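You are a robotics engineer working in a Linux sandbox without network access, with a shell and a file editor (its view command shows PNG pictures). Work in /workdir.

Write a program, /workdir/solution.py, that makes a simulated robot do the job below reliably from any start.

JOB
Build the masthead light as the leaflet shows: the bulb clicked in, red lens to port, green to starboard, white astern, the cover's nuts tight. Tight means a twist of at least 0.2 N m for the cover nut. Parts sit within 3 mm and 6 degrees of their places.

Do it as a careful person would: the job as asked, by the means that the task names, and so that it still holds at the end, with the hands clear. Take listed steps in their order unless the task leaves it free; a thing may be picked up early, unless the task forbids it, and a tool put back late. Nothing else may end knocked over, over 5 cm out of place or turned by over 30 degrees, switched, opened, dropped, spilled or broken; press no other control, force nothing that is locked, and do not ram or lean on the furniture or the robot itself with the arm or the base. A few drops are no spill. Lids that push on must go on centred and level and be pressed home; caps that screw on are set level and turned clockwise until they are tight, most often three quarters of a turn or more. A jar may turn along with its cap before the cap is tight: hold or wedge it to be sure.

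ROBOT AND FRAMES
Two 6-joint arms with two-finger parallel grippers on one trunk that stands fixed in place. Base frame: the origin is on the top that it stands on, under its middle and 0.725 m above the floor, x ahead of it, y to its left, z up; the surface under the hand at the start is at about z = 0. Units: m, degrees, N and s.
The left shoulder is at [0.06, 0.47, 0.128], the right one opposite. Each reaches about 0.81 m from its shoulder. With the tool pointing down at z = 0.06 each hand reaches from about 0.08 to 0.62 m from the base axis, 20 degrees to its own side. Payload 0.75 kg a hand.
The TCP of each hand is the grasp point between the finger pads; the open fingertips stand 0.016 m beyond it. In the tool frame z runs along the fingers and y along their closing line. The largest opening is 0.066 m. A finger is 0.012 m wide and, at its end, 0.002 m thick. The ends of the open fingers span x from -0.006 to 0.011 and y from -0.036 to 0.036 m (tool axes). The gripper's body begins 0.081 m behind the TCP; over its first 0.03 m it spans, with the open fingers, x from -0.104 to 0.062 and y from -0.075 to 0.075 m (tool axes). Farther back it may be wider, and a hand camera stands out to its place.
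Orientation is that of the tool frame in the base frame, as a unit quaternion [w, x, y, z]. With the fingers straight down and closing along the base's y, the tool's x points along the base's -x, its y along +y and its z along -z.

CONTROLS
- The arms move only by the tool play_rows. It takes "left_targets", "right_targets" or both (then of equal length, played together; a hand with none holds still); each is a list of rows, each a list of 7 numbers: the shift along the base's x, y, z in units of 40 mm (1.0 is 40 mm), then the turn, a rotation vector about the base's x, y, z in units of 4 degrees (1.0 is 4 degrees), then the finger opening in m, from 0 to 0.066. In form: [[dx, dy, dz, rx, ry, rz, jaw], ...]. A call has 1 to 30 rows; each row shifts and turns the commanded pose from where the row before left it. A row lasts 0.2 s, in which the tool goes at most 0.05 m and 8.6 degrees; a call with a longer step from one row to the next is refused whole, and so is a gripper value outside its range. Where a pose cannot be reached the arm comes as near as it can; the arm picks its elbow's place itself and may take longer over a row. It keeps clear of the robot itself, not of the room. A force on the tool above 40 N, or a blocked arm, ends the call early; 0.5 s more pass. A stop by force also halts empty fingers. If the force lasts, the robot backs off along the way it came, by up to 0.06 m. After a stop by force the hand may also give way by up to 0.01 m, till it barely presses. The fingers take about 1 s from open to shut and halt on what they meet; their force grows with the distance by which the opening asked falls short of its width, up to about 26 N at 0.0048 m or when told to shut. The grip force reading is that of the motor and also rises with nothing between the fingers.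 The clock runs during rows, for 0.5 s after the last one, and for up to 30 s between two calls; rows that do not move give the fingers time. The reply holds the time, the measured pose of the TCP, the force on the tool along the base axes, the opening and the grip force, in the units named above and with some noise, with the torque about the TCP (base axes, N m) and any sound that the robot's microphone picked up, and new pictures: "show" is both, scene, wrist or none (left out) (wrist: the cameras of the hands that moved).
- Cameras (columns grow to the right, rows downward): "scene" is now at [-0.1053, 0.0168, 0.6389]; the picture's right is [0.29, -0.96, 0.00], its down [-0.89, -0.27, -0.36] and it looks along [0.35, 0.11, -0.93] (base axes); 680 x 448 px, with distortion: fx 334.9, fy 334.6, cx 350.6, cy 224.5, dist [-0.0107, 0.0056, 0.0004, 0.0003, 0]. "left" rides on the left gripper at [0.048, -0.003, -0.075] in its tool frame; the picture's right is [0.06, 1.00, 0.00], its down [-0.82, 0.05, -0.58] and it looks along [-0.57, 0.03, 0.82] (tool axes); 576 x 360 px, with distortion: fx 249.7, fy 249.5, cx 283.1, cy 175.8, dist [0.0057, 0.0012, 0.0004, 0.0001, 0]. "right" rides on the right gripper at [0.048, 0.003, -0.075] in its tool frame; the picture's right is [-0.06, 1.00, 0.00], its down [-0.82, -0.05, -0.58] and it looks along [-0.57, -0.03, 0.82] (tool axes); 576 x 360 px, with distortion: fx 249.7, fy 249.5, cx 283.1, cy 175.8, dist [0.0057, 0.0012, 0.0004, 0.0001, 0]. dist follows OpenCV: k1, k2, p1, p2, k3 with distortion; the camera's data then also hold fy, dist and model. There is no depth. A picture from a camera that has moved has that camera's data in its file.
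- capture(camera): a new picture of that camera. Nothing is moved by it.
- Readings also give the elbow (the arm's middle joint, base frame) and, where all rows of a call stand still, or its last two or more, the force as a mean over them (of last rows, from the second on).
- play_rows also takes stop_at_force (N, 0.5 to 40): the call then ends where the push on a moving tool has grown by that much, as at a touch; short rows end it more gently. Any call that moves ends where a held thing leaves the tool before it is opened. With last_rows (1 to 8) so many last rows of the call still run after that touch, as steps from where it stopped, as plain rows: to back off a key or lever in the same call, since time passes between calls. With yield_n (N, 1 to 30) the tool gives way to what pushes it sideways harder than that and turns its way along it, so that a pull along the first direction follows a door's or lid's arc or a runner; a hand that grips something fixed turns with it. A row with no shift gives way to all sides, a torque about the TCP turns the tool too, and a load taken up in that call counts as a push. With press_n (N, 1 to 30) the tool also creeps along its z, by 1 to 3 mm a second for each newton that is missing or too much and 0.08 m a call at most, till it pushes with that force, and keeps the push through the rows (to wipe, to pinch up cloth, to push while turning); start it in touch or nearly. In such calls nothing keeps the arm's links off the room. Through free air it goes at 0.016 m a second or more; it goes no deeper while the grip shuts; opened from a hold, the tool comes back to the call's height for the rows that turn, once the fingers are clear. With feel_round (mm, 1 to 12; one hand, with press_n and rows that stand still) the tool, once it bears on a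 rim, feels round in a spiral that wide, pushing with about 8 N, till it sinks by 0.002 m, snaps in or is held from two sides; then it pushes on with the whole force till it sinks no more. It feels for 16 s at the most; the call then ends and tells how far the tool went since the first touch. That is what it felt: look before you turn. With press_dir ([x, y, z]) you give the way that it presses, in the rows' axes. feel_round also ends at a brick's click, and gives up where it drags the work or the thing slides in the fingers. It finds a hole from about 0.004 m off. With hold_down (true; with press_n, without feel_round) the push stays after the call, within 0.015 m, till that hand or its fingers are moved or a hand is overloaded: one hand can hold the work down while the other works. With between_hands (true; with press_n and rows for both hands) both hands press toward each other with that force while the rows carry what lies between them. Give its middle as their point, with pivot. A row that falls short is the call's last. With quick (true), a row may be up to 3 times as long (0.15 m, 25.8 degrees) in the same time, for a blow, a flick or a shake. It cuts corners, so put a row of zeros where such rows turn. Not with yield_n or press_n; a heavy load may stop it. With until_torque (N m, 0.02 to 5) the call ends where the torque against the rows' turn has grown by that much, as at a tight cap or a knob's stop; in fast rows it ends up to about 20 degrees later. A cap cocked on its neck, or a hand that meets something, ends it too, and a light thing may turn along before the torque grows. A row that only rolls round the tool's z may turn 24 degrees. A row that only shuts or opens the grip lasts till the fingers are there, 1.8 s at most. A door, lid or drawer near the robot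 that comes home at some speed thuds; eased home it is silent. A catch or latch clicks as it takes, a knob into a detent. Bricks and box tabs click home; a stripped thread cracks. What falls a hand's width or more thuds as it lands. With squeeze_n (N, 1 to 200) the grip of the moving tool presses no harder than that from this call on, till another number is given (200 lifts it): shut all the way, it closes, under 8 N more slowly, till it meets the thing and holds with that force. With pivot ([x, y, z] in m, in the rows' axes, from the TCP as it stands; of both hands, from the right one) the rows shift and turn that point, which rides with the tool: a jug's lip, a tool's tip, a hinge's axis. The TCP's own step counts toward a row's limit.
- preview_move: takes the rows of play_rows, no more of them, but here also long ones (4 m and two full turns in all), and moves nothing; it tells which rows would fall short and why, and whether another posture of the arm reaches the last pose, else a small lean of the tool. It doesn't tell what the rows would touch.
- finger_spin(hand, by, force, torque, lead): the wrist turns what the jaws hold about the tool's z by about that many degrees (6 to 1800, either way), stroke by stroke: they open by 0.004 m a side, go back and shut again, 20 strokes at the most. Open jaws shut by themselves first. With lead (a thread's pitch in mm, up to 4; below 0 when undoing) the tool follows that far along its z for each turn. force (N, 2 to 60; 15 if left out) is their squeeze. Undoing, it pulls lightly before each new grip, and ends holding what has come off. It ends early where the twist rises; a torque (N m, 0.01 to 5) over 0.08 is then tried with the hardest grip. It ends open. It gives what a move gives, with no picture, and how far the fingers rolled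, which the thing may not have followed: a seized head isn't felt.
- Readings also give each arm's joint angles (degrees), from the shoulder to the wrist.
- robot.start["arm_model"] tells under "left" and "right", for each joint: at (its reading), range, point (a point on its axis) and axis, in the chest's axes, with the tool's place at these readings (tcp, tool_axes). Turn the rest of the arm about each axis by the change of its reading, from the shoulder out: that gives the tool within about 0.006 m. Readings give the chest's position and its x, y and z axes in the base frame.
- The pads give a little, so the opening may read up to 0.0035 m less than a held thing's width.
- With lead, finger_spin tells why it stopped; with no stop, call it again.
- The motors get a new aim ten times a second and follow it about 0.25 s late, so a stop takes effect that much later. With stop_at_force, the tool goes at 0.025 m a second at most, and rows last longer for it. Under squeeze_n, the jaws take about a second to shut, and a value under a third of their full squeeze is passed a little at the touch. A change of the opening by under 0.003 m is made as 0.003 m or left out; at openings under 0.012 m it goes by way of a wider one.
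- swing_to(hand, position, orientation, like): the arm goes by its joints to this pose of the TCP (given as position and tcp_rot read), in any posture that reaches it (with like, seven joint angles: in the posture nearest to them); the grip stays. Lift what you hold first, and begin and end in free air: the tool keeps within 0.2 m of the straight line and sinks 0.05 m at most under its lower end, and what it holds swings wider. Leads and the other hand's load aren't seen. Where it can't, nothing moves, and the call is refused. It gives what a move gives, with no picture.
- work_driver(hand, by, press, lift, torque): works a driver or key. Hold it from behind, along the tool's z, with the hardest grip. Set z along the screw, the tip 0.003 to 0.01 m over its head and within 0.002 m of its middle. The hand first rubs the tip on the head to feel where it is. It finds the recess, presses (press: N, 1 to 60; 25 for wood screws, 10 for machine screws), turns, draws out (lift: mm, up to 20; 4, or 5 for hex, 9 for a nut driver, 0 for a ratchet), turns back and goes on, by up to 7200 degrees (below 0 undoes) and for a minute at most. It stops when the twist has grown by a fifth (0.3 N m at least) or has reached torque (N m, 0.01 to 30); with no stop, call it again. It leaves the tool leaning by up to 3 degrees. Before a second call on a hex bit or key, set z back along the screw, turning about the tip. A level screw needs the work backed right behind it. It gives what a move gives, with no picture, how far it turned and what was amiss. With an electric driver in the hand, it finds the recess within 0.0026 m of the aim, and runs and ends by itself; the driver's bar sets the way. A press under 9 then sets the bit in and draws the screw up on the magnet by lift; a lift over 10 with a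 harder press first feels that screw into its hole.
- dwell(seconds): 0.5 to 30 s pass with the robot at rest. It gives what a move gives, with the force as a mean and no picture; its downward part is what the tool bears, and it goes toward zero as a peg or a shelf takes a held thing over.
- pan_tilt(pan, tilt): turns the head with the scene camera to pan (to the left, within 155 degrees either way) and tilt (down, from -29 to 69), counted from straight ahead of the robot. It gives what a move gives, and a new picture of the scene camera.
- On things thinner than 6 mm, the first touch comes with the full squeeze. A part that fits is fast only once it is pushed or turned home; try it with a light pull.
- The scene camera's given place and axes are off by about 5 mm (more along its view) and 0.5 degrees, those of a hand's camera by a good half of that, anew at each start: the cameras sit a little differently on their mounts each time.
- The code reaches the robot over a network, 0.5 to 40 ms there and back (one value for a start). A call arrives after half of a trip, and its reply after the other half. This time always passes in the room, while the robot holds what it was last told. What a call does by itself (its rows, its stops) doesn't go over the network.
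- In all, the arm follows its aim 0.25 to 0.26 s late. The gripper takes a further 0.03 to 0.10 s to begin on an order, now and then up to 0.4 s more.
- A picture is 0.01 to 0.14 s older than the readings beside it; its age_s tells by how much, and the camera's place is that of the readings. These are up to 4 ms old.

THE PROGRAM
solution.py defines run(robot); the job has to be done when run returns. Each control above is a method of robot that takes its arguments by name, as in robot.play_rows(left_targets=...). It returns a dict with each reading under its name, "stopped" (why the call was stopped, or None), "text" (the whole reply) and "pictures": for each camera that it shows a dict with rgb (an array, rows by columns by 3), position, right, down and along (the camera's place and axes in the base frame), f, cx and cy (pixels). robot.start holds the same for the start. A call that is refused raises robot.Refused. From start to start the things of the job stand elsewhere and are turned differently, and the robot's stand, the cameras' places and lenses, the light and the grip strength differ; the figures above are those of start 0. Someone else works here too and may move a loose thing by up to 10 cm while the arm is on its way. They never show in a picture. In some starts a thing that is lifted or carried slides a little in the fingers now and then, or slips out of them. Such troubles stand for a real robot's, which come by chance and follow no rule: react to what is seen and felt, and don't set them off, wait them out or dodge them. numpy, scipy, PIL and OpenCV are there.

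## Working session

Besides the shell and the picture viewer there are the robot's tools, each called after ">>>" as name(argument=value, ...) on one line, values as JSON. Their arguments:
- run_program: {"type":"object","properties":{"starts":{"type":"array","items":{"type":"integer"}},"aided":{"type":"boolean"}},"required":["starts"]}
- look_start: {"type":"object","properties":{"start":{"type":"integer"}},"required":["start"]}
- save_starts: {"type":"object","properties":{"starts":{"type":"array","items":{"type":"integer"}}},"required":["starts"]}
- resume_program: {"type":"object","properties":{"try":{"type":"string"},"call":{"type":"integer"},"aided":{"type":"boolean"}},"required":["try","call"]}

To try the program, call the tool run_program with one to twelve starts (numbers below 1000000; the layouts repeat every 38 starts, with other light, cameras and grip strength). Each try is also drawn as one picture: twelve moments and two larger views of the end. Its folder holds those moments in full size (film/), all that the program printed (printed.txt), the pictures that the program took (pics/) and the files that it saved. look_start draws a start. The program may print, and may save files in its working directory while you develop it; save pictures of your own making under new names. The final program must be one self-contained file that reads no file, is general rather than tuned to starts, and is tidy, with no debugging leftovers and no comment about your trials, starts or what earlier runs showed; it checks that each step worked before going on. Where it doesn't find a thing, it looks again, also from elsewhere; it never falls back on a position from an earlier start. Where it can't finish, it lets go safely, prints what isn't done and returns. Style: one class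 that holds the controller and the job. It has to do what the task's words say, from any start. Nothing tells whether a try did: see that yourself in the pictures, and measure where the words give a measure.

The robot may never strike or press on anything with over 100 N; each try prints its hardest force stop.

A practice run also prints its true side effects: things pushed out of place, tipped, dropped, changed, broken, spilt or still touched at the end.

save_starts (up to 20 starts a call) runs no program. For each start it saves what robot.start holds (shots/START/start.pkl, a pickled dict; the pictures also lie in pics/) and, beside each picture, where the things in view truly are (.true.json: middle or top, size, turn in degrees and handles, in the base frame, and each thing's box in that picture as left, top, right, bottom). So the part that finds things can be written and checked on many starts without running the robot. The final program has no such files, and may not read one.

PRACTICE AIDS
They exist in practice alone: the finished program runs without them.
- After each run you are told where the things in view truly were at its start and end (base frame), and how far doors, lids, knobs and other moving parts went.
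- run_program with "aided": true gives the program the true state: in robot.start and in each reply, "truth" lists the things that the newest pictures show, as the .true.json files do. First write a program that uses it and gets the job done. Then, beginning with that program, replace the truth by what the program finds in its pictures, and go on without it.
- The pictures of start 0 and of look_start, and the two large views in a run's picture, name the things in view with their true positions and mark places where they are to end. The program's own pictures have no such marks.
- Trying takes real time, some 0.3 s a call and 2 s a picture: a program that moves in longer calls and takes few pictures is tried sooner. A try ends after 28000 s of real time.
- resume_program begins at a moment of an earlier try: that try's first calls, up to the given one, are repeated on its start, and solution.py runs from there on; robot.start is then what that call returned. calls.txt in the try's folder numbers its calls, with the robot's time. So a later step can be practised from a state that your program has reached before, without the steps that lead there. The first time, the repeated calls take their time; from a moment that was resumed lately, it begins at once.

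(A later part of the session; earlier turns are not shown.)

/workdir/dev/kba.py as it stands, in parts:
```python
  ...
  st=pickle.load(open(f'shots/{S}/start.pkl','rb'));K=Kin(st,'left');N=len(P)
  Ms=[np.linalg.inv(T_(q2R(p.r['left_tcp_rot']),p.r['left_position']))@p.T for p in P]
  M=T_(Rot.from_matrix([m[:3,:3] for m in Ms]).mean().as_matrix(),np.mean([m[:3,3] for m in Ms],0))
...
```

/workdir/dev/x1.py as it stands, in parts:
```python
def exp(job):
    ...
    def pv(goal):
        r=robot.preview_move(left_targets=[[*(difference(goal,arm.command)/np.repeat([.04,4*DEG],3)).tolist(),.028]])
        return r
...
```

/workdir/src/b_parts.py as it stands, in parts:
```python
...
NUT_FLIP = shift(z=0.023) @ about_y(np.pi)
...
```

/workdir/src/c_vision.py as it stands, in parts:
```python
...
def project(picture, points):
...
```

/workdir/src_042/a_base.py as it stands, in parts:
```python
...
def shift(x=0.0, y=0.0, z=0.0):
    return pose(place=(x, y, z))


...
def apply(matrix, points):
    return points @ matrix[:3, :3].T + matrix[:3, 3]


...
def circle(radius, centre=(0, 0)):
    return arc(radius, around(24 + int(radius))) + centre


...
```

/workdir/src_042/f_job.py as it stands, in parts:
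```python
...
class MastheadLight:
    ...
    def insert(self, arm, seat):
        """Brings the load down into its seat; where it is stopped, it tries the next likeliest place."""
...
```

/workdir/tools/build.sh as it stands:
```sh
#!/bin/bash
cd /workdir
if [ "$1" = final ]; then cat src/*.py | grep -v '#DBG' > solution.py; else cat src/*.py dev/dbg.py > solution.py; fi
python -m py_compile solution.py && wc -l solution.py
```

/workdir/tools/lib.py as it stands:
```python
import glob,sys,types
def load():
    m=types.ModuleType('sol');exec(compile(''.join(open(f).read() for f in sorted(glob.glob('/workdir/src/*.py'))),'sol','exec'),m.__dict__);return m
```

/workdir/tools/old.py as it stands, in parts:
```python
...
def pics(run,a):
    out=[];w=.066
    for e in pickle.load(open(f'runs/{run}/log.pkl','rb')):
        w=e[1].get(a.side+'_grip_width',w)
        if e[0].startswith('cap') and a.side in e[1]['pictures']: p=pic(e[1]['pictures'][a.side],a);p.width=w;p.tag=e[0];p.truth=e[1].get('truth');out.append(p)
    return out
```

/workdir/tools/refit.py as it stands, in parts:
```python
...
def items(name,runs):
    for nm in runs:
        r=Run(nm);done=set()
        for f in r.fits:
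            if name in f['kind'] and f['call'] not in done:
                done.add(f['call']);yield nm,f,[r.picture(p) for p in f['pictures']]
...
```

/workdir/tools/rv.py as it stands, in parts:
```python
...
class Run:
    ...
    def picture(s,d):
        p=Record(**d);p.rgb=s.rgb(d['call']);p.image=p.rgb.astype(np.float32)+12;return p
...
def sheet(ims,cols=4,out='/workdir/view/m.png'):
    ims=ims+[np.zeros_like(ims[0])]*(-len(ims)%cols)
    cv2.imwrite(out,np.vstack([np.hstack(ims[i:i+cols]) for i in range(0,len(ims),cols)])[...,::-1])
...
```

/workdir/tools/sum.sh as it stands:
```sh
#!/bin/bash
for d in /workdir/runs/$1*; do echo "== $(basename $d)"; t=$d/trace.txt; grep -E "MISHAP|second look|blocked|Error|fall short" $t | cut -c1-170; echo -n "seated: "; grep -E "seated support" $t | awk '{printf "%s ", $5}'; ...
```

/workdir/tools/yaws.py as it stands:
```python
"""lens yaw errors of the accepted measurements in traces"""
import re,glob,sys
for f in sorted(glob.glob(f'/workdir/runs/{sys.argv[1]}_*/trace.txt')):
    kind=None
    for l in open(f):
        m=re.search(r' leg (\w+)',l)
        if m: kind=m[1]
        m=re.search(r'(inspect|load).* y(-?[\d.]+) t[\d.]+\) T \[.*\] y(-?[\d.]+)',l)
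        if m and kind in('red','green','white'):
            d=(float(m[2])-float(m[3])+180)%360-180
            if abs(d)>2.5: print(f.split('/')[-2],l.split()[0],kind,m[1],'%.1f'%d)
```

>>> run_program(starts=[164,165,166,167,168,169,170,171], aided=true)

```text
start 164: the program ran to its end; ended at 1400 s after 1017 calls; force stops 0; side effects: none; picture: runs/044_start164/film.png
truly, at the start (base frame, m): red lens middle [0.202, 0.263, 0.025], turned -178.0 degrees; green lens middle [0.074, 0.188, 0.025], turned 68.0 degrees; white lens middle [0.156, 0.359, 0.025], turned -49.0 degrees; light cover middle [0.326, -0.122, 0.01], turned -125.0 degrees; led bulb middle [0.34, 0.227, 0.022], turned 64.0 degrees; cover nut middle [0.194, -0.084, 0.012], turned 55.0 degrees; cover nut middle [0.01, -0.108, 0.012], turned -46.0 degrees; cover nut middle [0.163, -0.161, 0.012], turned -171.0 degrees; liner cup middle [0.198, -0.42, 0.033], turned -90.0 degrees; catch pot middle [0.278, -0.58, 0.043], turned -90.0 degrees; bulb block middle [0.328, 0.42, 0.007], turned -90.0 degrees; leaflet middle [0.545, -0.62, 0.133], turned -90.0 degrees; leaflet middle [0.54, 0.114, 0.133], turned -88.0 degrees; pot lid middle [0.363, -0.78, 0.017], turned -90.0 degrees
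truly, at the end (base frame, m): red lens middle [0.298, 0.129, 0.075], turned 56.0 degrees; white lens middle [0.246, 0.099, 0.075], turned 180.0 degrees; light cover middle [0.279, 0.099, 0.11], turned -90.0 degrees; cover nut middle [0.321, 0.1, 0.118], turned -25.0 degrees; cover nut middle [0.262, 0.061, 0.118], turned -21.0 degrees; cover nut middle [0.262, 0.139, 0.118], turned 104.0 degrees; liner cup middle [0.198, -0.42, 0.033], turned -90.0 degrees; bulb block middle [0.328, 0.42, 0.007], turned -90.0 degrees; catch pot middle [0.278, -0.58, 0.043], turned -90.0 degrees; leaflet middle [0.545, -0.62, 0.133], turned -90.0 degrees; pot lid middle [0.363, -0.78, 0.017], turned -90.0 degrees; rim seal middle [0.198, -0.78, 0.007], turned -90.0 degrees
The masthead light is built.

start 165: the program ran to its end; ended at 1211 s after 877 calls; force stops 0; side effects: none; picture: runs/044_start165/film.png
truly, at the start (base frame, m): red lens middle [0.402, 0.243, 0.025], turned 128.0 degrees; green lens middle [0.322, 0.527, 0.025], turned -119.0 degrees; white lens middle [0.199, 0.148, 0.025], turned 68.0 degrees; light cover middle [0.345, -0.179, 0.01], turned 138.0 degrees; led bulb middle [0.18, 0.283, 0.022], turned -46.0 degrees; cover nut middle [0.366, -0.029, 0.012], turned -171.0 degrees; cover nut middle [0.283, -0.065, 0.012], turned 27.0 degrees; cover nut middle [0.23, -0.16, 0.012], turned -92.0 degrees; bulb block middle [0.378, 0.42, 0.007], turned -90.0 degrees; liner cup middle [0.248, -0.42, 0.033], turned -90.0 degrees; catch pot middle [0.328, -0.58, 0.043], turned -90.0 degrees; leaflet middle [0.595, -0.62, 0.133], turned -90.0 degrees; leaflet middle [0.592, 0.149, 0.133], turned -89.0 degrees; rim seal middle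 [0.248, -0.78, 0.007], turned -90.0 degrees
truly, at the end (base frame, m): white lens middle [0.296, 0.1, 0.075], turned -179.0 degrees; light cover middle [0.329, 0.1, 0.11], turned -90.0 degrees; cover nut middle [0.312, 0.061, 0.118], turned 91.0 degrees; cover nut middle [0.371, 0.1, 0.118], turned -65.0 degrees; cover nut middle [0.312, 0.139, 0.118], turned -171.0 degrees; liner cup middle [0.248, -0.42, 0.033], turned -90.0 degrees; catch pot middle [0.328, -0.58, 0.043], turned -90.0 degrees; bulb block middle [0.378, 0.42, 0.007], turned -90.0 degrees; leaflet middle [0.595, -0.62, 0.133], turned -90.0 degrees; rim seal middle [0.248, -0.78, 0.007], turned -90.0 degrees; pot lid middle [0.413, -0.78, 0.017], turned -90.0 degrees
The masthead light is built.

start 166: the program ran to its end; ended at 1543 s after 1093 calls; force stops 0; side effects: none; picture: runs/044_start166/film.png
truly, at the start (base frame, m): red lens middle [0.348, 0.161, 0.025], turned -110.0 degrees; green lens middle [0.31, 0.26, 0.025], turned 90.0 degrees; white lens middle [0.22, 0.265, 0.025], turned -39.0 degrees; light cover middle [0.405, -0.186, 0.01], turned 77.0 degrees; led bulb middle [0.356, 0.313, 0.022], turned -65.0 degrees; cover nut middle [0.137, -0.193, 0.012], turned 48.0 degrees; cover nut middle [0.28, -0.137, 0.012], turned 16.0 degrees; cover nut middle [0.244, -0.069, 0.012], turned 24.0 degrees; bulb block middle [0.378, 0.37, 0.007], turned -90.0 degrees; liner cup middle [0.248, -0.47, 0.033], turned -90.0 degrees; catch pot middle [0.328, -0.63, 0.043], turned -90.0 degrees; leaflet middle [0.588, 0.167, 0.133], turned -87.0 degrees; leaflet middle [0.595, -0.67, 0.133], turned -90.0 degrees
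truly, at the end (base frame, m): white lens middle [0.297, 0.049, 0.075], turned 180.0 degrees; light cover middle [0.328, 0.05, 0.11], turned -90.0 degrees; cover nut middle [0.312, 0.011, 0.118], turned 171.0 degrees; cover nut middle [0.312, 0.089, 0.118], turned -27.0 degrees; cover nut middle [0.37, 0.05, 0.118], turned -45.0 degrees; liner cup middle [0.248, -0.47, 0.033], turned -90.0 degrees; bulb block middle [0.378, 0.37, 0.007], turned -90.0 degrees; catch pot middle [0.328, -0.63, 0.043], turned -90.0 degrees; leaflet middle [0.595, -0.67, 0.133], turned -90.0 degrees
The masthead light is built.

start 167: the program ran to its end; ended at 1441 s after 1040 calls; force stops 0; side effects: none; picture: runs/044_start167/film.png
truly, at the start (base frame, m): red lens middle [0.224, 0.294, 0.025], turned -147.0 degrees; green lens middle [0.23, 0.408, 0.025], turned 141.0 degrees; white lens middle [0.469, 0.344, 0.025], turned 96.0 degrees; light cover middle [0.166, 0.027, 0.01], turned 125.0 degrees; led bulb middle [0.188, 0.188, 0.022], turned -116.0 degrees; cover nut middle [0.332, -0.124, 0.012], turned 20.0 degrees; cover nut middle [0.385, -0.09, 0.012], turned 24.0 degrees; cover nut middle [0.169, -0.136, 0.012], turned -45.0 degrees; liner cup middle [0.248, -0.47, 0.033], turned -90.0 degrees; catch pot middle [0.328, -0.63, 0.043], turned -90.0 degrees; bulb block middle [0.378, 0.37, 0.007], turned -90.0 degrees; leaflet middle [0.595, -0.67, 0.133], turned -90.0 degrees
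truly, at the end (base frame, m): white lens middle [0.297, 0.05, 0.075], turned 180.0 degrees; light cover middle [0.328, 0.05, 0.11], turned -90.0 degrees; cover nut middle [0.312, 0.089, 0.118], turned -27.0 degrees; cover nut middle [0.312, 0.011, 0.118], turned -32.0 degrees; cover nut middle [0.371, 0.05, 0.118], turned -123.0 degrees; liner cup middle [0.248, -0.47, 0.033], turned -90.0 degrees; bulb block middle [0.378, 0.37, 0.007], turned -90.0 degrees; catch pot middle [0.328, -0.63, 0.043], turned -90.0 degrees; leaflet middle [0.595, -0.67, 0.133], turned -90.0 degrees
Trying to fit the nut: stopped in row 4 (left hand): the held thing left the tool; the commanded pose is now the measured one.
The masthead light is built.

start 168: the program ran to its end; ended at 1317 s after 980 calls; force stops 0; side effects: none; picture: runs/044_start168/film.png
truly, at the start (base frame, m): red lens middle [0.179, 0.03, 0.025], turned -179.0 degrees; green lens middle [0.349, 0.313, 0.025], turned -133.0 degrees; white lens middle [0.171, 0.158, 0.025], turned -72.0 degrees; light cover middle [0.364, -0.081, 0.01], turned -157.0 degrees; led bulb middle [0.267, 0.342, 0.022], turned -25.0 degrees; cover nut middle [0.129, -0.042, 0.012], turned 66.0 degrees; cover nut middle [0.201, -0.117, 0.012], turned -73.0 degrees; cover nut middle [0.407, -0.275, 0.012], turned 99.0 degrees; liner cup middle [0.248, -0.42, 0.033], turned -90.0 degrees; bulb block middle [0.378, 0.42, 0.007], turned -90.0 degrees; catch pot middle [0.328, -0.58, 0.043], turned -90.0 degrees; leaflet middle [0.595, -0.62, 0.133], turned -90.0 degrees; leaflet middle [0.565, 0.114, 0.133], turned -92.0 degrees; rim seal middle [0.248, -0.78, 0.007], turned -90.0 degrees
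truly, at the end (base frame, m): red lens middle [0.349, 0.129, 0.075], turned 56.0 degrees; white lens middle [0.296, 0.098, 0.075], turned -180.0 degrees; light cover middle [0.328, 0.099, 0.11], turned -90.0 degrees; cover nut middle [0.371, 0.1, 0.118], turned 12.0 degrees; cover nut middle [0.312, 0.061, 0.118], turned -152.0 degrees; cover nut middle [0.312, 0.139, 0.118], turned 83.0 degrees; liner cup middle [0.248, -0.42, 0.033], turned -90.0 degrees; catch pot middle [0.328, -0.58, 0.043], turned -90.0 degrees; bulb block middle [0.378, 0.42, 0.007], turned -90.0 degrees; leaflet middle [0.595, -0.62, 0.133], turned -90.0 degrees; rim seal middle [0.248, -0.78, 0.007], turned -90.0 degrees; pot lid middle [0.413, -0.78, 0.017], turned -90.0 degrees
The masthead light is built.

start 169: the program ran to its end; ended at 1373 s after 983 calls; force stops 0; side effects: none; picture: runs/044_start169/film.png
truly, at the start (base frame, m): red lens middle [0.262, 0.285, 0.025], turned 165.0 degrees; green lens middle [0.467, 0.42, 0.025], turned -84.0 degrees; white lens middle [0.247, 0.168, 0.025], turned -120.0 degrees; light cover middle [0.328, -0.226, 0.01], turned -140.0 degrees; led bulb middle [0.189, -0.005, 0.022], turned 85.0 degrees; cover nut middle [0.429, 0.035, 0.012], turned 41.0 degrees; cover nut middle [0.231, -0.067, 0.012], turned 15.0 degrees; cover nut middle [0.362, -0.081, 0.012], turned 125.0 degrees; liner cup middle [0.248, -0.47, 0.033], turned -90.0 degrees; bulb block middle [0.378, 0.37, 0.007], turned -90.0 degrees; catch pot middle [0.328, -0.63, 0.043], turned -90.0 degrees; leaflet middle [0.595, -0.67, 0.133], turned -90.0 degrees
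truly, at the end (base frame, m): white lens middle [0.296, 0.05, 0.075], turned -178.0 degrees; light cover middle [0.328, 0.049, 0.11], turned -90.0 degrees; cover nut middle [0.312, 0.089, 0.118], turned 140.0 degrees; cover nut middle [0.371, 0.05, 0.118], turned -43.0 degrees; cover nut middle [0.312, 0.011, 0.118], turned 69.0 degrees; liner cup middle [0.248, -0.47, 0.033], turned -90.0 degrees; bulb block middle [0.378, 0.37, 0.007], turned -90.0 degrees; catch pot middle [0.328, -0.63, 0.043], turned -90.0 degrees; leaflet middle [0.595, -0.67, 0.133], turned -90.0 degrees
The masthead light is built.

start 170: the program ran to its end; ended at 2023 s after 1065 calls; force stops 0; side effects: none; picture: runs/044_start170/film.png
truly, at the start (base frame, m): red lens middle [0.15, 0.153, 0.025], turned -141.0 degrees; green lens middle [0.449, 0.307, 0.025], turned 3.0 degrees; white lens middle [0.059, 0.14, 0.025], turned 3.0 degrees; light cover middle [0.33, -0.197, 0.01], turned 82.0 degrees; led bulb middle [0.259, 0.211, 0.022], turned 48.0 degrees; cover nut middle [0.291, -0.309, 0.012], turned 25.0 degrees; cover nut middle [0.115, 0.087, 0.012], turned 97.0 degrees; cover nut middle [0.135, 0.033, 0.012], turned -66.0 degrees; bulb block middle [0.378, 0.37, 0.007], turned -90.0 degrees; liner cup middle [0.248, -0.47, 0.033], turned -90.0 degrees; catch pot middle [0.328, -0.63, 0.043], turned -90.0 degrees; leaflet middle [0.595, -0.67, 0.133], turned -90.0 degrees; leaflet middle [0.596, 0.105, 0.133], turned -91.0 degrees
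truly, at the end (base frame, m): white lens middle [0.297, 0.05, 0.075], turned 180.0 degrees; light cover middle [0.328, 0.051, 0.11], turned -91.0 degrees; cover nut middle [0.312, 0.011, 0.118], turned 27.0 degrees; cover nut middle [0.371, 0.05, 0.118], turned -104.0 degrees; bulb block middle [0.378, 0.37, 0.007], turned -90.0 degrees; liner cup middle [0.248, -0.47, 0.033], turned -90.0 degrees; catch pot middle [0.328, -0.63, 0.043], turned -90.0 degrees; leaflet middle [0.596, 0.105, 0.133], turned -91.0 degrees; leaflet middle [0.595, -0.67, 0.133], turned -90.0 degrees
Trying to fit the nut: stopped in row 6 (left hand): the held thing left the tool; the commanded pose is now the measured one.
Trying to fit the nut: the nut is not where it was seen.
Trying to fit the nut: the nut is not where it was seen.
Trying to fit the nut: the nut is not where it was seen.
Trying to fit the nut: no nut is in sight.
Trying to fit the nut: the nut is not where it was seen.
Trying to fit the nut: the nut is not where it was seen.
KeyError('enough')

start 171: the program ran to its end; ended at 1232 s after 876 calls; force stops 0; side effects: none; picture: runs/044_start171/film.png
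truly, at the start (base frame, m): red lens middle [0.179, 0.392, 0.025], turned -177.0 degrees; green lens middle [0.335, 0.246, 0.025], turned 39.0 degrees; white lens middle [0.203, 0.207, 0.025], turned 77.0 degrees; light cover middle [0.129, 0.101, 0.01], turned 104.0 degrees; led bulb middle [0.293, 0.323, 0.022], turned 6.0 degrees; cover nut middle [0.382, 0.134, 0.012], turned -35.0 degrees; cover nut middle [0.164, -0.068, 0.012], turned -143.0 degrees; cover nut middle [0.084, -0.089, 0.012], turned -20.0 degrees; liner cup middle [0.198, -0.42, 0.033], turned -90.0 degrees; catch pot middle [0.278, -0.58, 0.043], turned -90.0 degrees; bulb block middle [0.328, 0.42, 0.007], turned -90.0 degrees; leaflet middle [0.545, -0.62, 0.133], turned -90.0 degrees; leaflet middle [0.542, 0.154, 0.133], turned -90.0 degrees; pot lid middle [0.363, -0.78, 0.017], turned -90.0 degrees
truly, at the end (base frame, m): white lens middle [0.246, 0.098, 0.075], turned -180.0 degrees; light cover middle [0.277, 0.099, 0.11], turned -90.0 degrees; cover nut middle [0.262, 0.139, 0.118], turned -29.0 degrees; cover nut middle [0.262, 0.061, 0.118], turned 130.0 degrees; cover nut middle [0.32, 0.1, 0.118], turned -116.0 degrees; bulb block middle [0.328, 0.42, 0.007], turned -90.0 degrees; liner cup middle [0.198, -0.42, 0.033], turned -90.0 degrees; catch pot middle [0.278, -0.58, 0.043], turned -90.0 degrees; leaflet middle [0.545, -0.62, 0.133], turned -90.0 degrees; pot lid middle [0.363, -0.78, 0.017], turned -90.0 degrees; rim seal middle [0.198, -0.78, 0.007], turned -90.0 degrees; leaflet middle [0.542, 0.154, 0.133], turned -90.0 degrees
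The masthead light is built.
```

```bash
cd /workdir; python tools/yaws.py 044; tools/sum.sh 044 | grep "seated:" | cut -c1-200; grep -n "left the tool" -B8 -A14 runs/044_start170/trace.txt | grep -v settle| cut -c1-230 | head -40; cat > /tmp/c.py <<'EOF'
import sys;sys.path.insert(0,'/workdir/tools')
from rv import *
r=Run('044_start170');last=None
for i,e in enumerate(r.log):
    t=[(x['centre'],x['tilt']) for x in e[2].get('truth',[]) if 'nut' in x['name'] and abs(x['centre'][2]-.118)>.002]
    if i>780 and t and t!=last: print(i+1,e[2].get('clock'),e[0],list(e[2].get('pictures',{})),t);last=t
EOF
python /tmp/c.py | tail -20
```

```text
044_start166 114 red inspect 3.0
044_start166 120 red load 2.8
044_start166 126 red load 3.2
044_start166 170 red load -3.5
044_start167 218 green load -2.9
044_start169 259 white load -2.6
seated: 0.59 0.69 0.84 0.62 0.89 0.92 0.86 0.93  tight: 2 2 2 2 2 2  entries: 9  legs: 12  min inspect: 0.60 white lens 0.63 bulb 
seated: 0.56 0.69 0.83 0.59 0.64 0.89 0.88 0.94  tight: 2 2 2 2 2 2  entries: 8  legs: 10  min inspect: 0.53 white lens 0.59 white lens 
seated: 0.50 0.68 0.84 0.56 0.85 0.86 0.87 0.91  tight: 2 2 2 2 2 2  entries: 8  legs: 12  min inspect: 0.59 bulb 0.60 bulb 
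seated: 0.63 0.71 0.82 0.64 0.88 0.94 0.92 0.14 0.93  tight: 2 2 2 2 2 2  entries: 8  legs: 13  min inspect: 0.61 bulb 0.64 green lens 
seated: 0.57 0.68 0.81 0.62 0.88 0.83 0.77 0.89  tight: 2 2 2 2 2 2  entries: 9  legs: 10  min inspect: 0.59 white lens 0.68 white lens 
seated: 0.57 0.68 0.85 0.62 0.83 0.87 0.82 0.92  tight: 2 2 2 2 2 2  entries: 8  legs: 11  min inspect: 0.49 bulb 0.53 white lens 
seated: 0.67 0.73 0.90 0.70 0.81 0.23 0.94 0.89  tight:  entries: 7  legs: 10  min inspect: 0.28 nut 0.34 nut 
seated: 0.51 0.71 0.84 0.63 0.87 0.88 0.93 0.95  tight: 2 2 2 2 2 2  entries: 9  legs: 10  min inspect: 0.55 white lens 0.57 red lens 
172- 397   532 leg nut left cost 0.02 grasp (136.0 34.0 23.0 y100.0 t180.0) stop None
173- 402   542 inspect nut score 0.93 support 0.87 (136.4 34.4 0.0 y0.0 t0.0) T [135, 33, 12] y-66.0 t0 foot 0.0
175- 404   544 inspect nut score 0.93 support 0.85 (136.2 34.5 0.0 y0.0 t0.0) T [135, 33, 12] y-66.0 t0 foot 0.0
178- 410   552 grip 0.0231 [ 1.08 -0.72 -0.33  0.7   0.06  0.35]
179- 411   552 load support 0.82 0.85 [-0.96  1.16 -0.    0.    0.   -0.  ] (136.9 34.5 0.1 y0.0 t0.1) T [135, 33, 12] y-66.0 t1 foot 0.0
180: 413   556 STOPPED stopped in row 6 (left hand): the held thing left the tool; the commanded pose is now the measured one
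181: 413   556 MISHAP stopped in row 6 (left hand): the held thing left the tool; the commanded pose is now the measured one [('cover nut', [0.02, 0.042, 0.012], -122.0, 180)]
183- 421   568 seated support 0.23 [ 1.07 -0.24  0.    0.    0.    0.  ] T [115, 87, 12] y97.0 t0 foot 0.0
184- 430   580 second look 0.15 0.17 [-2.64  1.2   6.25  1.14 -3.76 -0.5 ]
185- 433   590 stock nut [(0.89, 0, [118.0, 88.0]), (0.84, 0, [290.0, -308.0])]
186- 435   590 leg nut left cost 0.02 grasp (118.0 88.0 23.0 y100.0 t180.0) stop None
187- 440   600 inspect nut score 0.93 support 0.83 (117.2 89.0 0.0 y0.0 t0.0) T [115, 87, 12] y97.0 t0 foot 0.0
189- 442   602 inspect nut score 0.92 support 0.85 (117.0 89.2 0.0 y0.0 t0.0) T [115, 87, 12] y97.0 t0 foot 0.0
192- 446   609 grip 0.0235 [-0.25 -0.13 -1.24  0.4   0.12 -0.19]
193- 447   609 load support 0.87 0.87 [-0.98  0.83  0.    0.    0.   -0.  ] (117.4 89.0 0.1 y0.1 t0.1) T [115, 87, 12] y96.0 t0 foot 0.0
194- 453   620 load support 0.79 0.87 [-0.   -0.   -1.09 -0.    0.   -0.  ] (372.6 52.3 167.4 y176.9 t0.5) T [370, 53, 178] y-91.0 t1 foot 0.166
782 1207.5 swing_to [] [([0.02, 0.042, 0.012], 180)]
```

```bash
cd /workdir; awk '$1>=690' runs/044_start170/trace.txt | grep -v "settle\|lower\|pull" | cut -c1-210 | head -70; cat > /tmp/c.py <<'EOF'
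import sys;sys.path.insert(0,'/workdir/tools')
from rv import *
r=Run('044_start170');ims=[]
N=np.array([[.02,.042,.012]])
for i,e in enumerate(r.log):
    t=[(x['centre'],x['tilt']) for x in e[2].get('truth',[]) if 'nut' in x['name'] and x['centre'][0]<.05]
    if t: print(i+1,e[0],list(e[2].get('pictures',{})),t)
for c,d in sorted(r.pics.items()):
    if c>413:
        p=Record(**d);u=project(p,N)[0];z=apply(inv(p.pose),N)[0,2]
        w,h=(576,360) if p.arm else (680,448)
        if z>0 and 0<u[0]<w and 0<u[1]<h: print(c,p.arm and p.arm.side,u)
EOF
python /tmp/c.py | tail -50
```

```text
    [-0.58 -0.37  0.19  3.    1.15  3.91 -0.33  0.53  0.33  0.08 -0.03 -0.02  9.43  5.84  0.43 -0.28  0.3   0.  ] 
    [0.53 0.38 0.33 0.07 0.29 0.3  0.15 0.09 0.22 0.02 0.02 0.3  7.38 6.51 2.04 0.31 0.22 0.  ]
    [-0.53 -0.3  -0.06  3.01  1.36  3.97 -0.43  0.68  0.53  0.12 -0.03 -0.02  8.41  5.12 -0.7  -0.29  0.36  0.  ] 
    [0.5  0.37 0.3  0.06 0.27 0.3  0.13 0.06 0.2  0.01 0.01 0.3  7.24 6.46 1.86 0.31 0.21 0.  ]
    [-0.48  0.14 -0.18  0.75  2.7   2.38 -0.59 -0.5   0.48 -0.23  0.04  0.01  7.76  0.94 -0.14 -0.03 -0.01  0.  ] 
    [0.06 0.37 0.16 0.07 0.14 0.3  0.07 0.06 0.19 0.01 0.02 0.3  0.98 0.74 0.92 0.33 0.2  0.  ]
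    [-0.48  0.19 -0.24  0.77  2.79  2.4  -0.59 -0.52  0.56 -0.23  0.03  0.01  7.52  0.41 -0.06 -0.03  0.02  0.  ] 
    [0.06 0.37 0.14 0.07 0.12 0.3  0.06 0.05 0.17 0.01 0.01 0.3  0.86 0.63 0.78 0.32 0.19 0.  ]
 694   968 stock nut []
 697   974 stock nut []
 700   981 stock nut []
 705   996 stock nut []
 708  1004 stock nut []
 713  1014 stock nut []
 716  1022 stock nut []
 719  1030 stock nut []
 722  1038 stock nut [(0.58, 0, [570.0, -124.0])]
 728  1052 inspect nut score 0.30 support 0.28 (589.1 -85.4 12.0 y-86.0 t90.0) T [371, 50, 118] y-104.0 t0 foot 0.106
 728  1052 MISHAP the nut is not where it was seen [('cover nut', [0.02, 0.042, 0.012], -122.0, 180)]
 731  1064 stock nut []
 734  1070 stock nut []
 737  1077 stock nut []
 742  1092 stock nut []
 745  1102 stock nut []
 750  1112 stock nut []
 753  1121 stock nut []
 756  1130 stock nut []
 759  1139 stock nut [(0.47, 0, [572.0, -124.0])]
 763  1151 stock nut [(0.47, 0, [572.0, -124.0])]
 766  1159 stock nut [(0.47, 0, [572.0, -124.0]), (0.46, 90, [360.0, 358.0])]
 769  1170 stock nut [(0.47, 0, [572.0, -124.0])]
 772  1178 stock nut [(0.47, 0, [572.0, -124.0])]
 775  1185 stock nut [(0.47, 0, [572.0, -124.0])]
 778  1194 stock nut [(0.47, 0, [572.0, -124.0])]
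 783  1208 stock nut [(0.53, 0, [410.0, 344.0]), (0.52, 90, [402.0, 370.0]), (0.47, 0, [572.0, -124.0])]
 786  1218 stock nut [(0.53, 0, [410.0, 344.0])]
 789  1227 stock nut [(0.53, 0, [410.0, 344.0])]
 792  1239 stock nut [(0.53, 0, [410.0, 344.0])]
 796  1249 stock nut [(0.53, 0, [410.0, 344.0])]
 799  1257 stock nut [(0.53, 0, [410.0, 344.0])]
 805  1267 inspect nut score 0.35 support 0.41 (395.4 368.9 12.0 y-91.2 t90.0) T [371, 50, 118] y-104.0 t0 foot 0.106
 805  1267 MISHAP the nut is not where it was seen []
 808  1280 stock nut []
 811  1287 stock nut []
 814  1296 stock nut []
 819  1313 stock nut []
 822  1325 stock nut []
 827  1336 stock nut []
 830  1346 stock nut []
 833  1356 stock nut []
 836  1364 stock nut []
 840  1377 stock nut []
 843  1385 stock nut [(0.47, 0, [160.0, 350.0]), (0.45, 0, [348.0, 396.0])]
 846  1398 stock nut [(0.47, 0, [160.0, 350.0])]
 849  1405 stock nut [(0.47, 0, [160.0, 350.0])]
 852  1413 stock nut []
 855  1422 stock nut []
 860  1435 stock nut [(0.52, 66, [404.0, 354.0]), (0.48, 90, [400.0, 374.0])]
 863  1448 stock nut [(0.52, 66, [404.0, 354.0])]
 866  1456 stock nut [(0.52, 66, [404.0, 354.0])]
 869  1468 stock nut [(0.52, 66, [404.0, 354.0])]
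 873  1479 stock nut [(0.52, 66, [404.0, 354.0])]
 876  1487 stock nut [(0.52, 66, [404.0, 354.0])]
 881  1497 inspect nut score 0.36 support 0.43 (387.1 358.6 6.0 y-2.3 t66.0) T [371, 50, 118] y-104.0 t0 foot 0.106
 881  1497 MISHAP the nut is not where it was seen []
 884  1517 stock nut []
 887  1523 stock nut []
 890  1532 stock nut []
 895  1548 stock nut []
 898  1559 stock nut []
722 left [175.46 232.72]
731 None [337.49 311.31]
737 left [ 71.54 231.77]
742 right [375.75 237.15]
753 left [208.68 180.66]
759 left [175.88 231.99]
766 left [133.4  265.42]
772 left [ 15.97 251.53]
778 left [361.24 181.22]
783 right [445.15 264.88]
789 right [331.24 280.65]
796 right [176.6  193.44]
808 None [337.49 311.31]
814 left [ 71.16 231.81]
819 right [375.3  237.65]
830 left [211.73 182.29]
836 left [175.32 234.28]
843 left [128.35 266.03]
849 left [ 15.06 250.62]
855 left [360.89 179.91]
860 right [444.95 265.16]
866 right [331.8  281.37]
873 right [177.32 193.29]
884 None [337.49 311.31]
890 left [ 72.21 231.45]
895 right [375.26 237.02]
906 left [209.56 181.24]
912 left [176.03 232.6 ]
919 left [132.08 265.68]
925 left [ 16.59 251.41]
931 left [361.37 180.75]
936 right [445.02 265.07]
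942 right [332.85 280.41]
949 right [177.62 192.43]
955 None [337.49 311.31]
961 left [ 69.27 231.12]
966 right [375.36 238.09]
977 left [205.4  180.79]
983 left [174.72 232.98]
992 None [337.49 311.31]
998 left [ 70.3  229.92]
1003 right [375.35 238.23]
1014 left [207.66 179.76]
1020 left [175.8  232.36]
1027 left [128.94 266.18]
1033 left [ 23.16 250.36]
1039 left [359.24 180.64]
1044 right [444.38 265.57]
1050 right [332.2  282.23]
1057 right [175.63 192.56]
```

View /workdir/runs/044_start170/film.png

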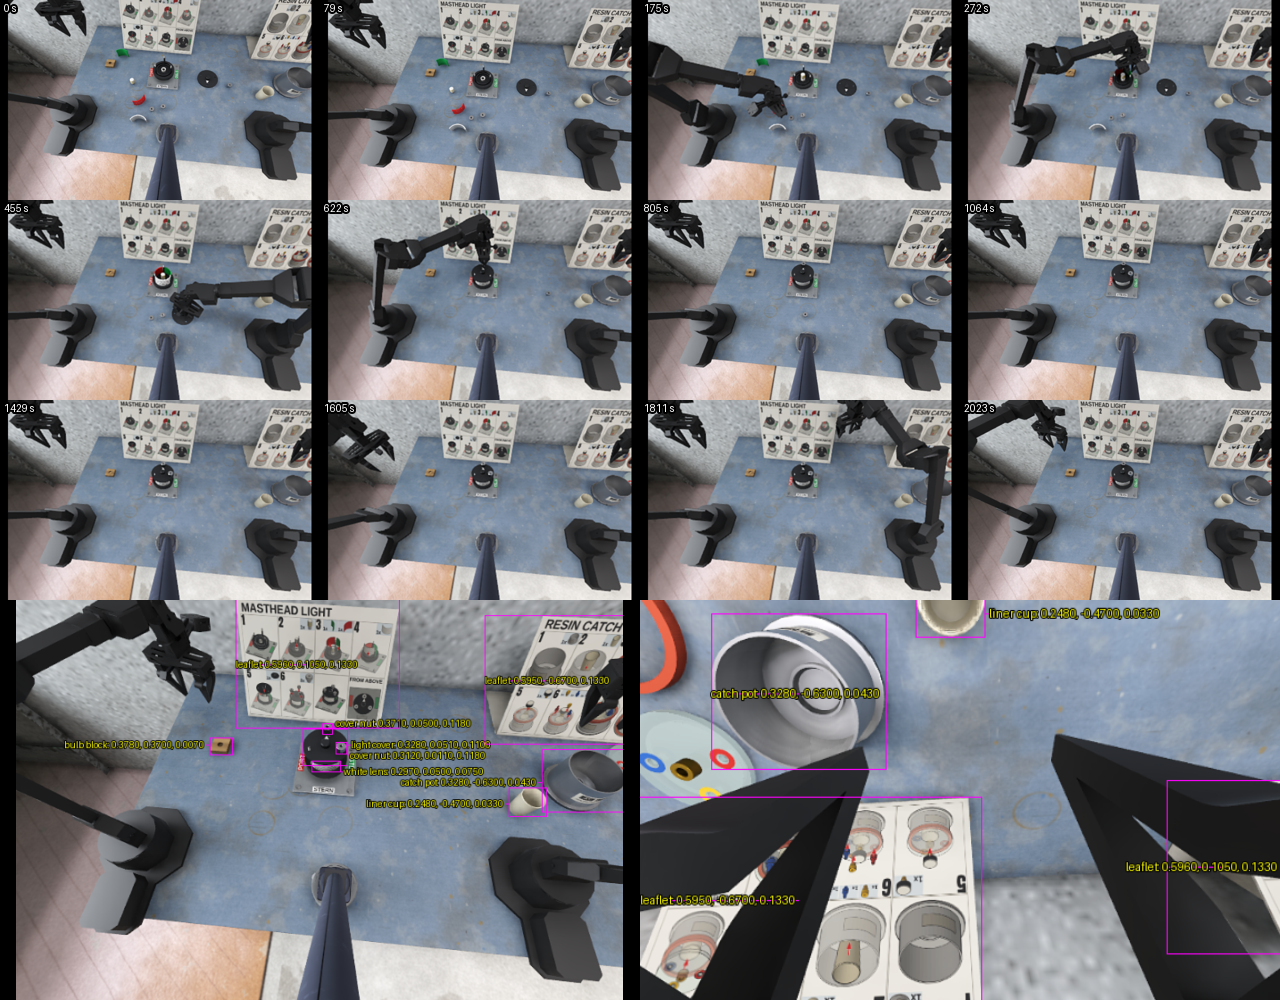

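```bash
cd /workdir; cat > /tmp/c.py <<'EOF'
import sys;sys.path.insert(0,'/workdir/tools')
from rv import *
r=Run('044_start170');ims=[]
W=shift(.02,.042,0)@NUT_FLIP
for c in (722,731,737,742,753,766,778,783):
    p=r.picture(r.pics[c]);u=project(p,np.array([[.02,.042,.012]]))[0];k=330/110
    M=np.array([[k,0,165-k*u[0]],[0,k,165-k*u[1]]])
    im=cv2.warpAffine((255*(p.rgb/255)**.6).astype(np.uint8),M,(330,330),flags=cv2.INTER_CUBIC)
    cv2.circle(im,(165,165),3,(255,0,255),1);cv2.putText(im,str(c),(3,13),0,.45,(255,255,0),1);ims.append(im)
sheet(ims)
for i in range(410,414):
    e=r.log[i];print(i+1,e[0],len(e[1].get('left_targets',[])),e[2]['left_position'] if 'left_position' in e[2] else '',e[2].get('heard'))
EOF
python /tmp/c.py; grep -h "left the tool" runs/0[34]*/trace.txt | grep MISHAP | sed 's/the held thing.*measured one//' | cut -c1-150
```

```text
411 capture 0  None
412 play_rows 4 [0.1338, 0.0275, 0.0405] None
413 play_rows 6 [0.1353, 0.0241, 0.1835] None
414 play_rows 2 [0.1352, 0.0238, 0.1841] None
 683  1004 MISHAP stopped in row 6 (left hand):  [('cover nut', [0.205, -0.084, 0.012], 11.0, 180)]
 768  1186 MISHAP stopped in row 7 (left hand):  [('cover nut', [0.147, 0.206, 0.011], -168.0, 65)]
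 535   744 MISHAP stopped in row 4 (left hand):  []
 586   845 MISHAP stopped in row 4 (left hand):  []
 857  1332 MISHAP stopped in row 6 (left hand):  [('cover nut', [0.101, 0.059, 0.012], 103.0, 180)]
 687   981 MISHAP stopped in row 3 (left hand):  [('cover nut', [0.137, 0.042, 0.012], -167.0, 90)]
 645   976 MISHAP stopped in row 5 (left hand):  [('cover nut', [0.233, 0.198, 0.012], -61.0, 90)]
 292   432 MISHAP stopped in row 13 (right hand):  []
 307   440 MISHAP stopped in row 4 (right hand):  []
 439   664 MISHAP stopped in row 4 (right hand):  []
 587   882 MISHAP stopped in row 4 (left hand):  []
 310   458 MISHAP stopped in row 2 (right hand):  []
 370   550 MISHAP stopped in row 4 (right hand):  []
 387   588 MISHAP stopped in row 3 (right hand):  []
 282   411 MISHAP stopped in row 5 (left hand):  []
 814  1000 MISHAP stopped in row 2 (left hand):  [('led bulb', [0.353, -0.002, 0.068], 51.0, 90)]
 340   461 MISHAP stopped in row 5 (left hand):  []
 641   941 MISHAP stopped in row 6 (left hand):  [('cover nut', [0.153, 0.074, 0.011], 17.0, 65)]
 430   610 MISHAP stopped in row 4 (left hand):  []
 722  1030 MISHAP stopped in row 4 (left hand):  []
 413   556 MISHAP stopped in row 6 (left hand):  [('cover nut', [0.02, 0.042, 0.012], -122.0, 180)]
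```

View /workdir/view/m.png

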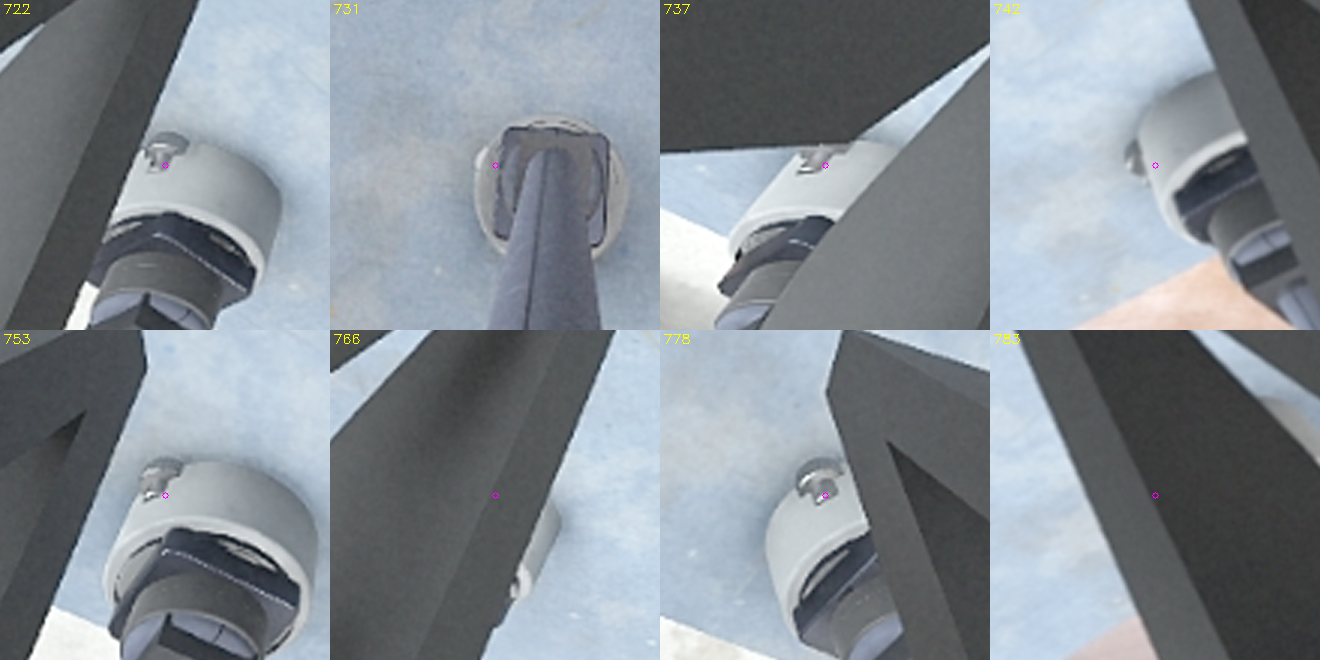

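```bash
cd /workdir; rm -rf src_044; cp -r src src_044; tools/build.sh final; cp solution.py final_045.py; echo "long lines:"; awk 'length>120' solution.py; echo "leftovers:"; grep -n -i "dbg\|say(\|truth\|pickle\|open(\|trial\|start [0-9]" solution.py; python - <<'EOF'
import ast,collections,builtins
src=open('/workdir/solution.py').read();t=ast.parse(src)
names=collections.Counter([n.id for n in ast.walk(t) if isinstance(n,ast.Name) and isinstance(n.ctx,ast.Load)]+[n.attr for n in ast.walk(t) if isinstance(n,ast.Attribute)])
defs=[n.name for n in ast.walk(t) if isinstance(n,(ast.FunctionDef,ast.ClassDef))]+[x.id for n in t.body if isinstance(n,ast.Assign) for x in n.targets if isinstance(x,ast.Name)]+[a.asname or a.name for n in t.body if isinstance(n,(ast.Import,ast.ImportFrom)) for a in n.names]
print('unused',[d for d in defs if not names[d]])
stored={n.id for n in ast.walk(t) if isinstance(n,ast.Name) and isinstance(n.ctx,ast.Store)}|{n.arg for n in ast.walk(t) if isinstance(n,ast.arg)}|set(defs)|set(dir(builtins))|{n.name for n in ast.walk(t) if isinstance(n,ast.ExceptHandler)}
print('undefined',{n.id for n in ast.walk(t) if isinstance(n,ast.Name)}-stored)
print('classes',[n.name for n in t.body if isinstance(n,ast.ClassDef)])
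EOF
```

```text
1458 solution.py
long lines:
leftovers:
unused ['__init__']
undefined set()
classes ['MastheadLight']
```

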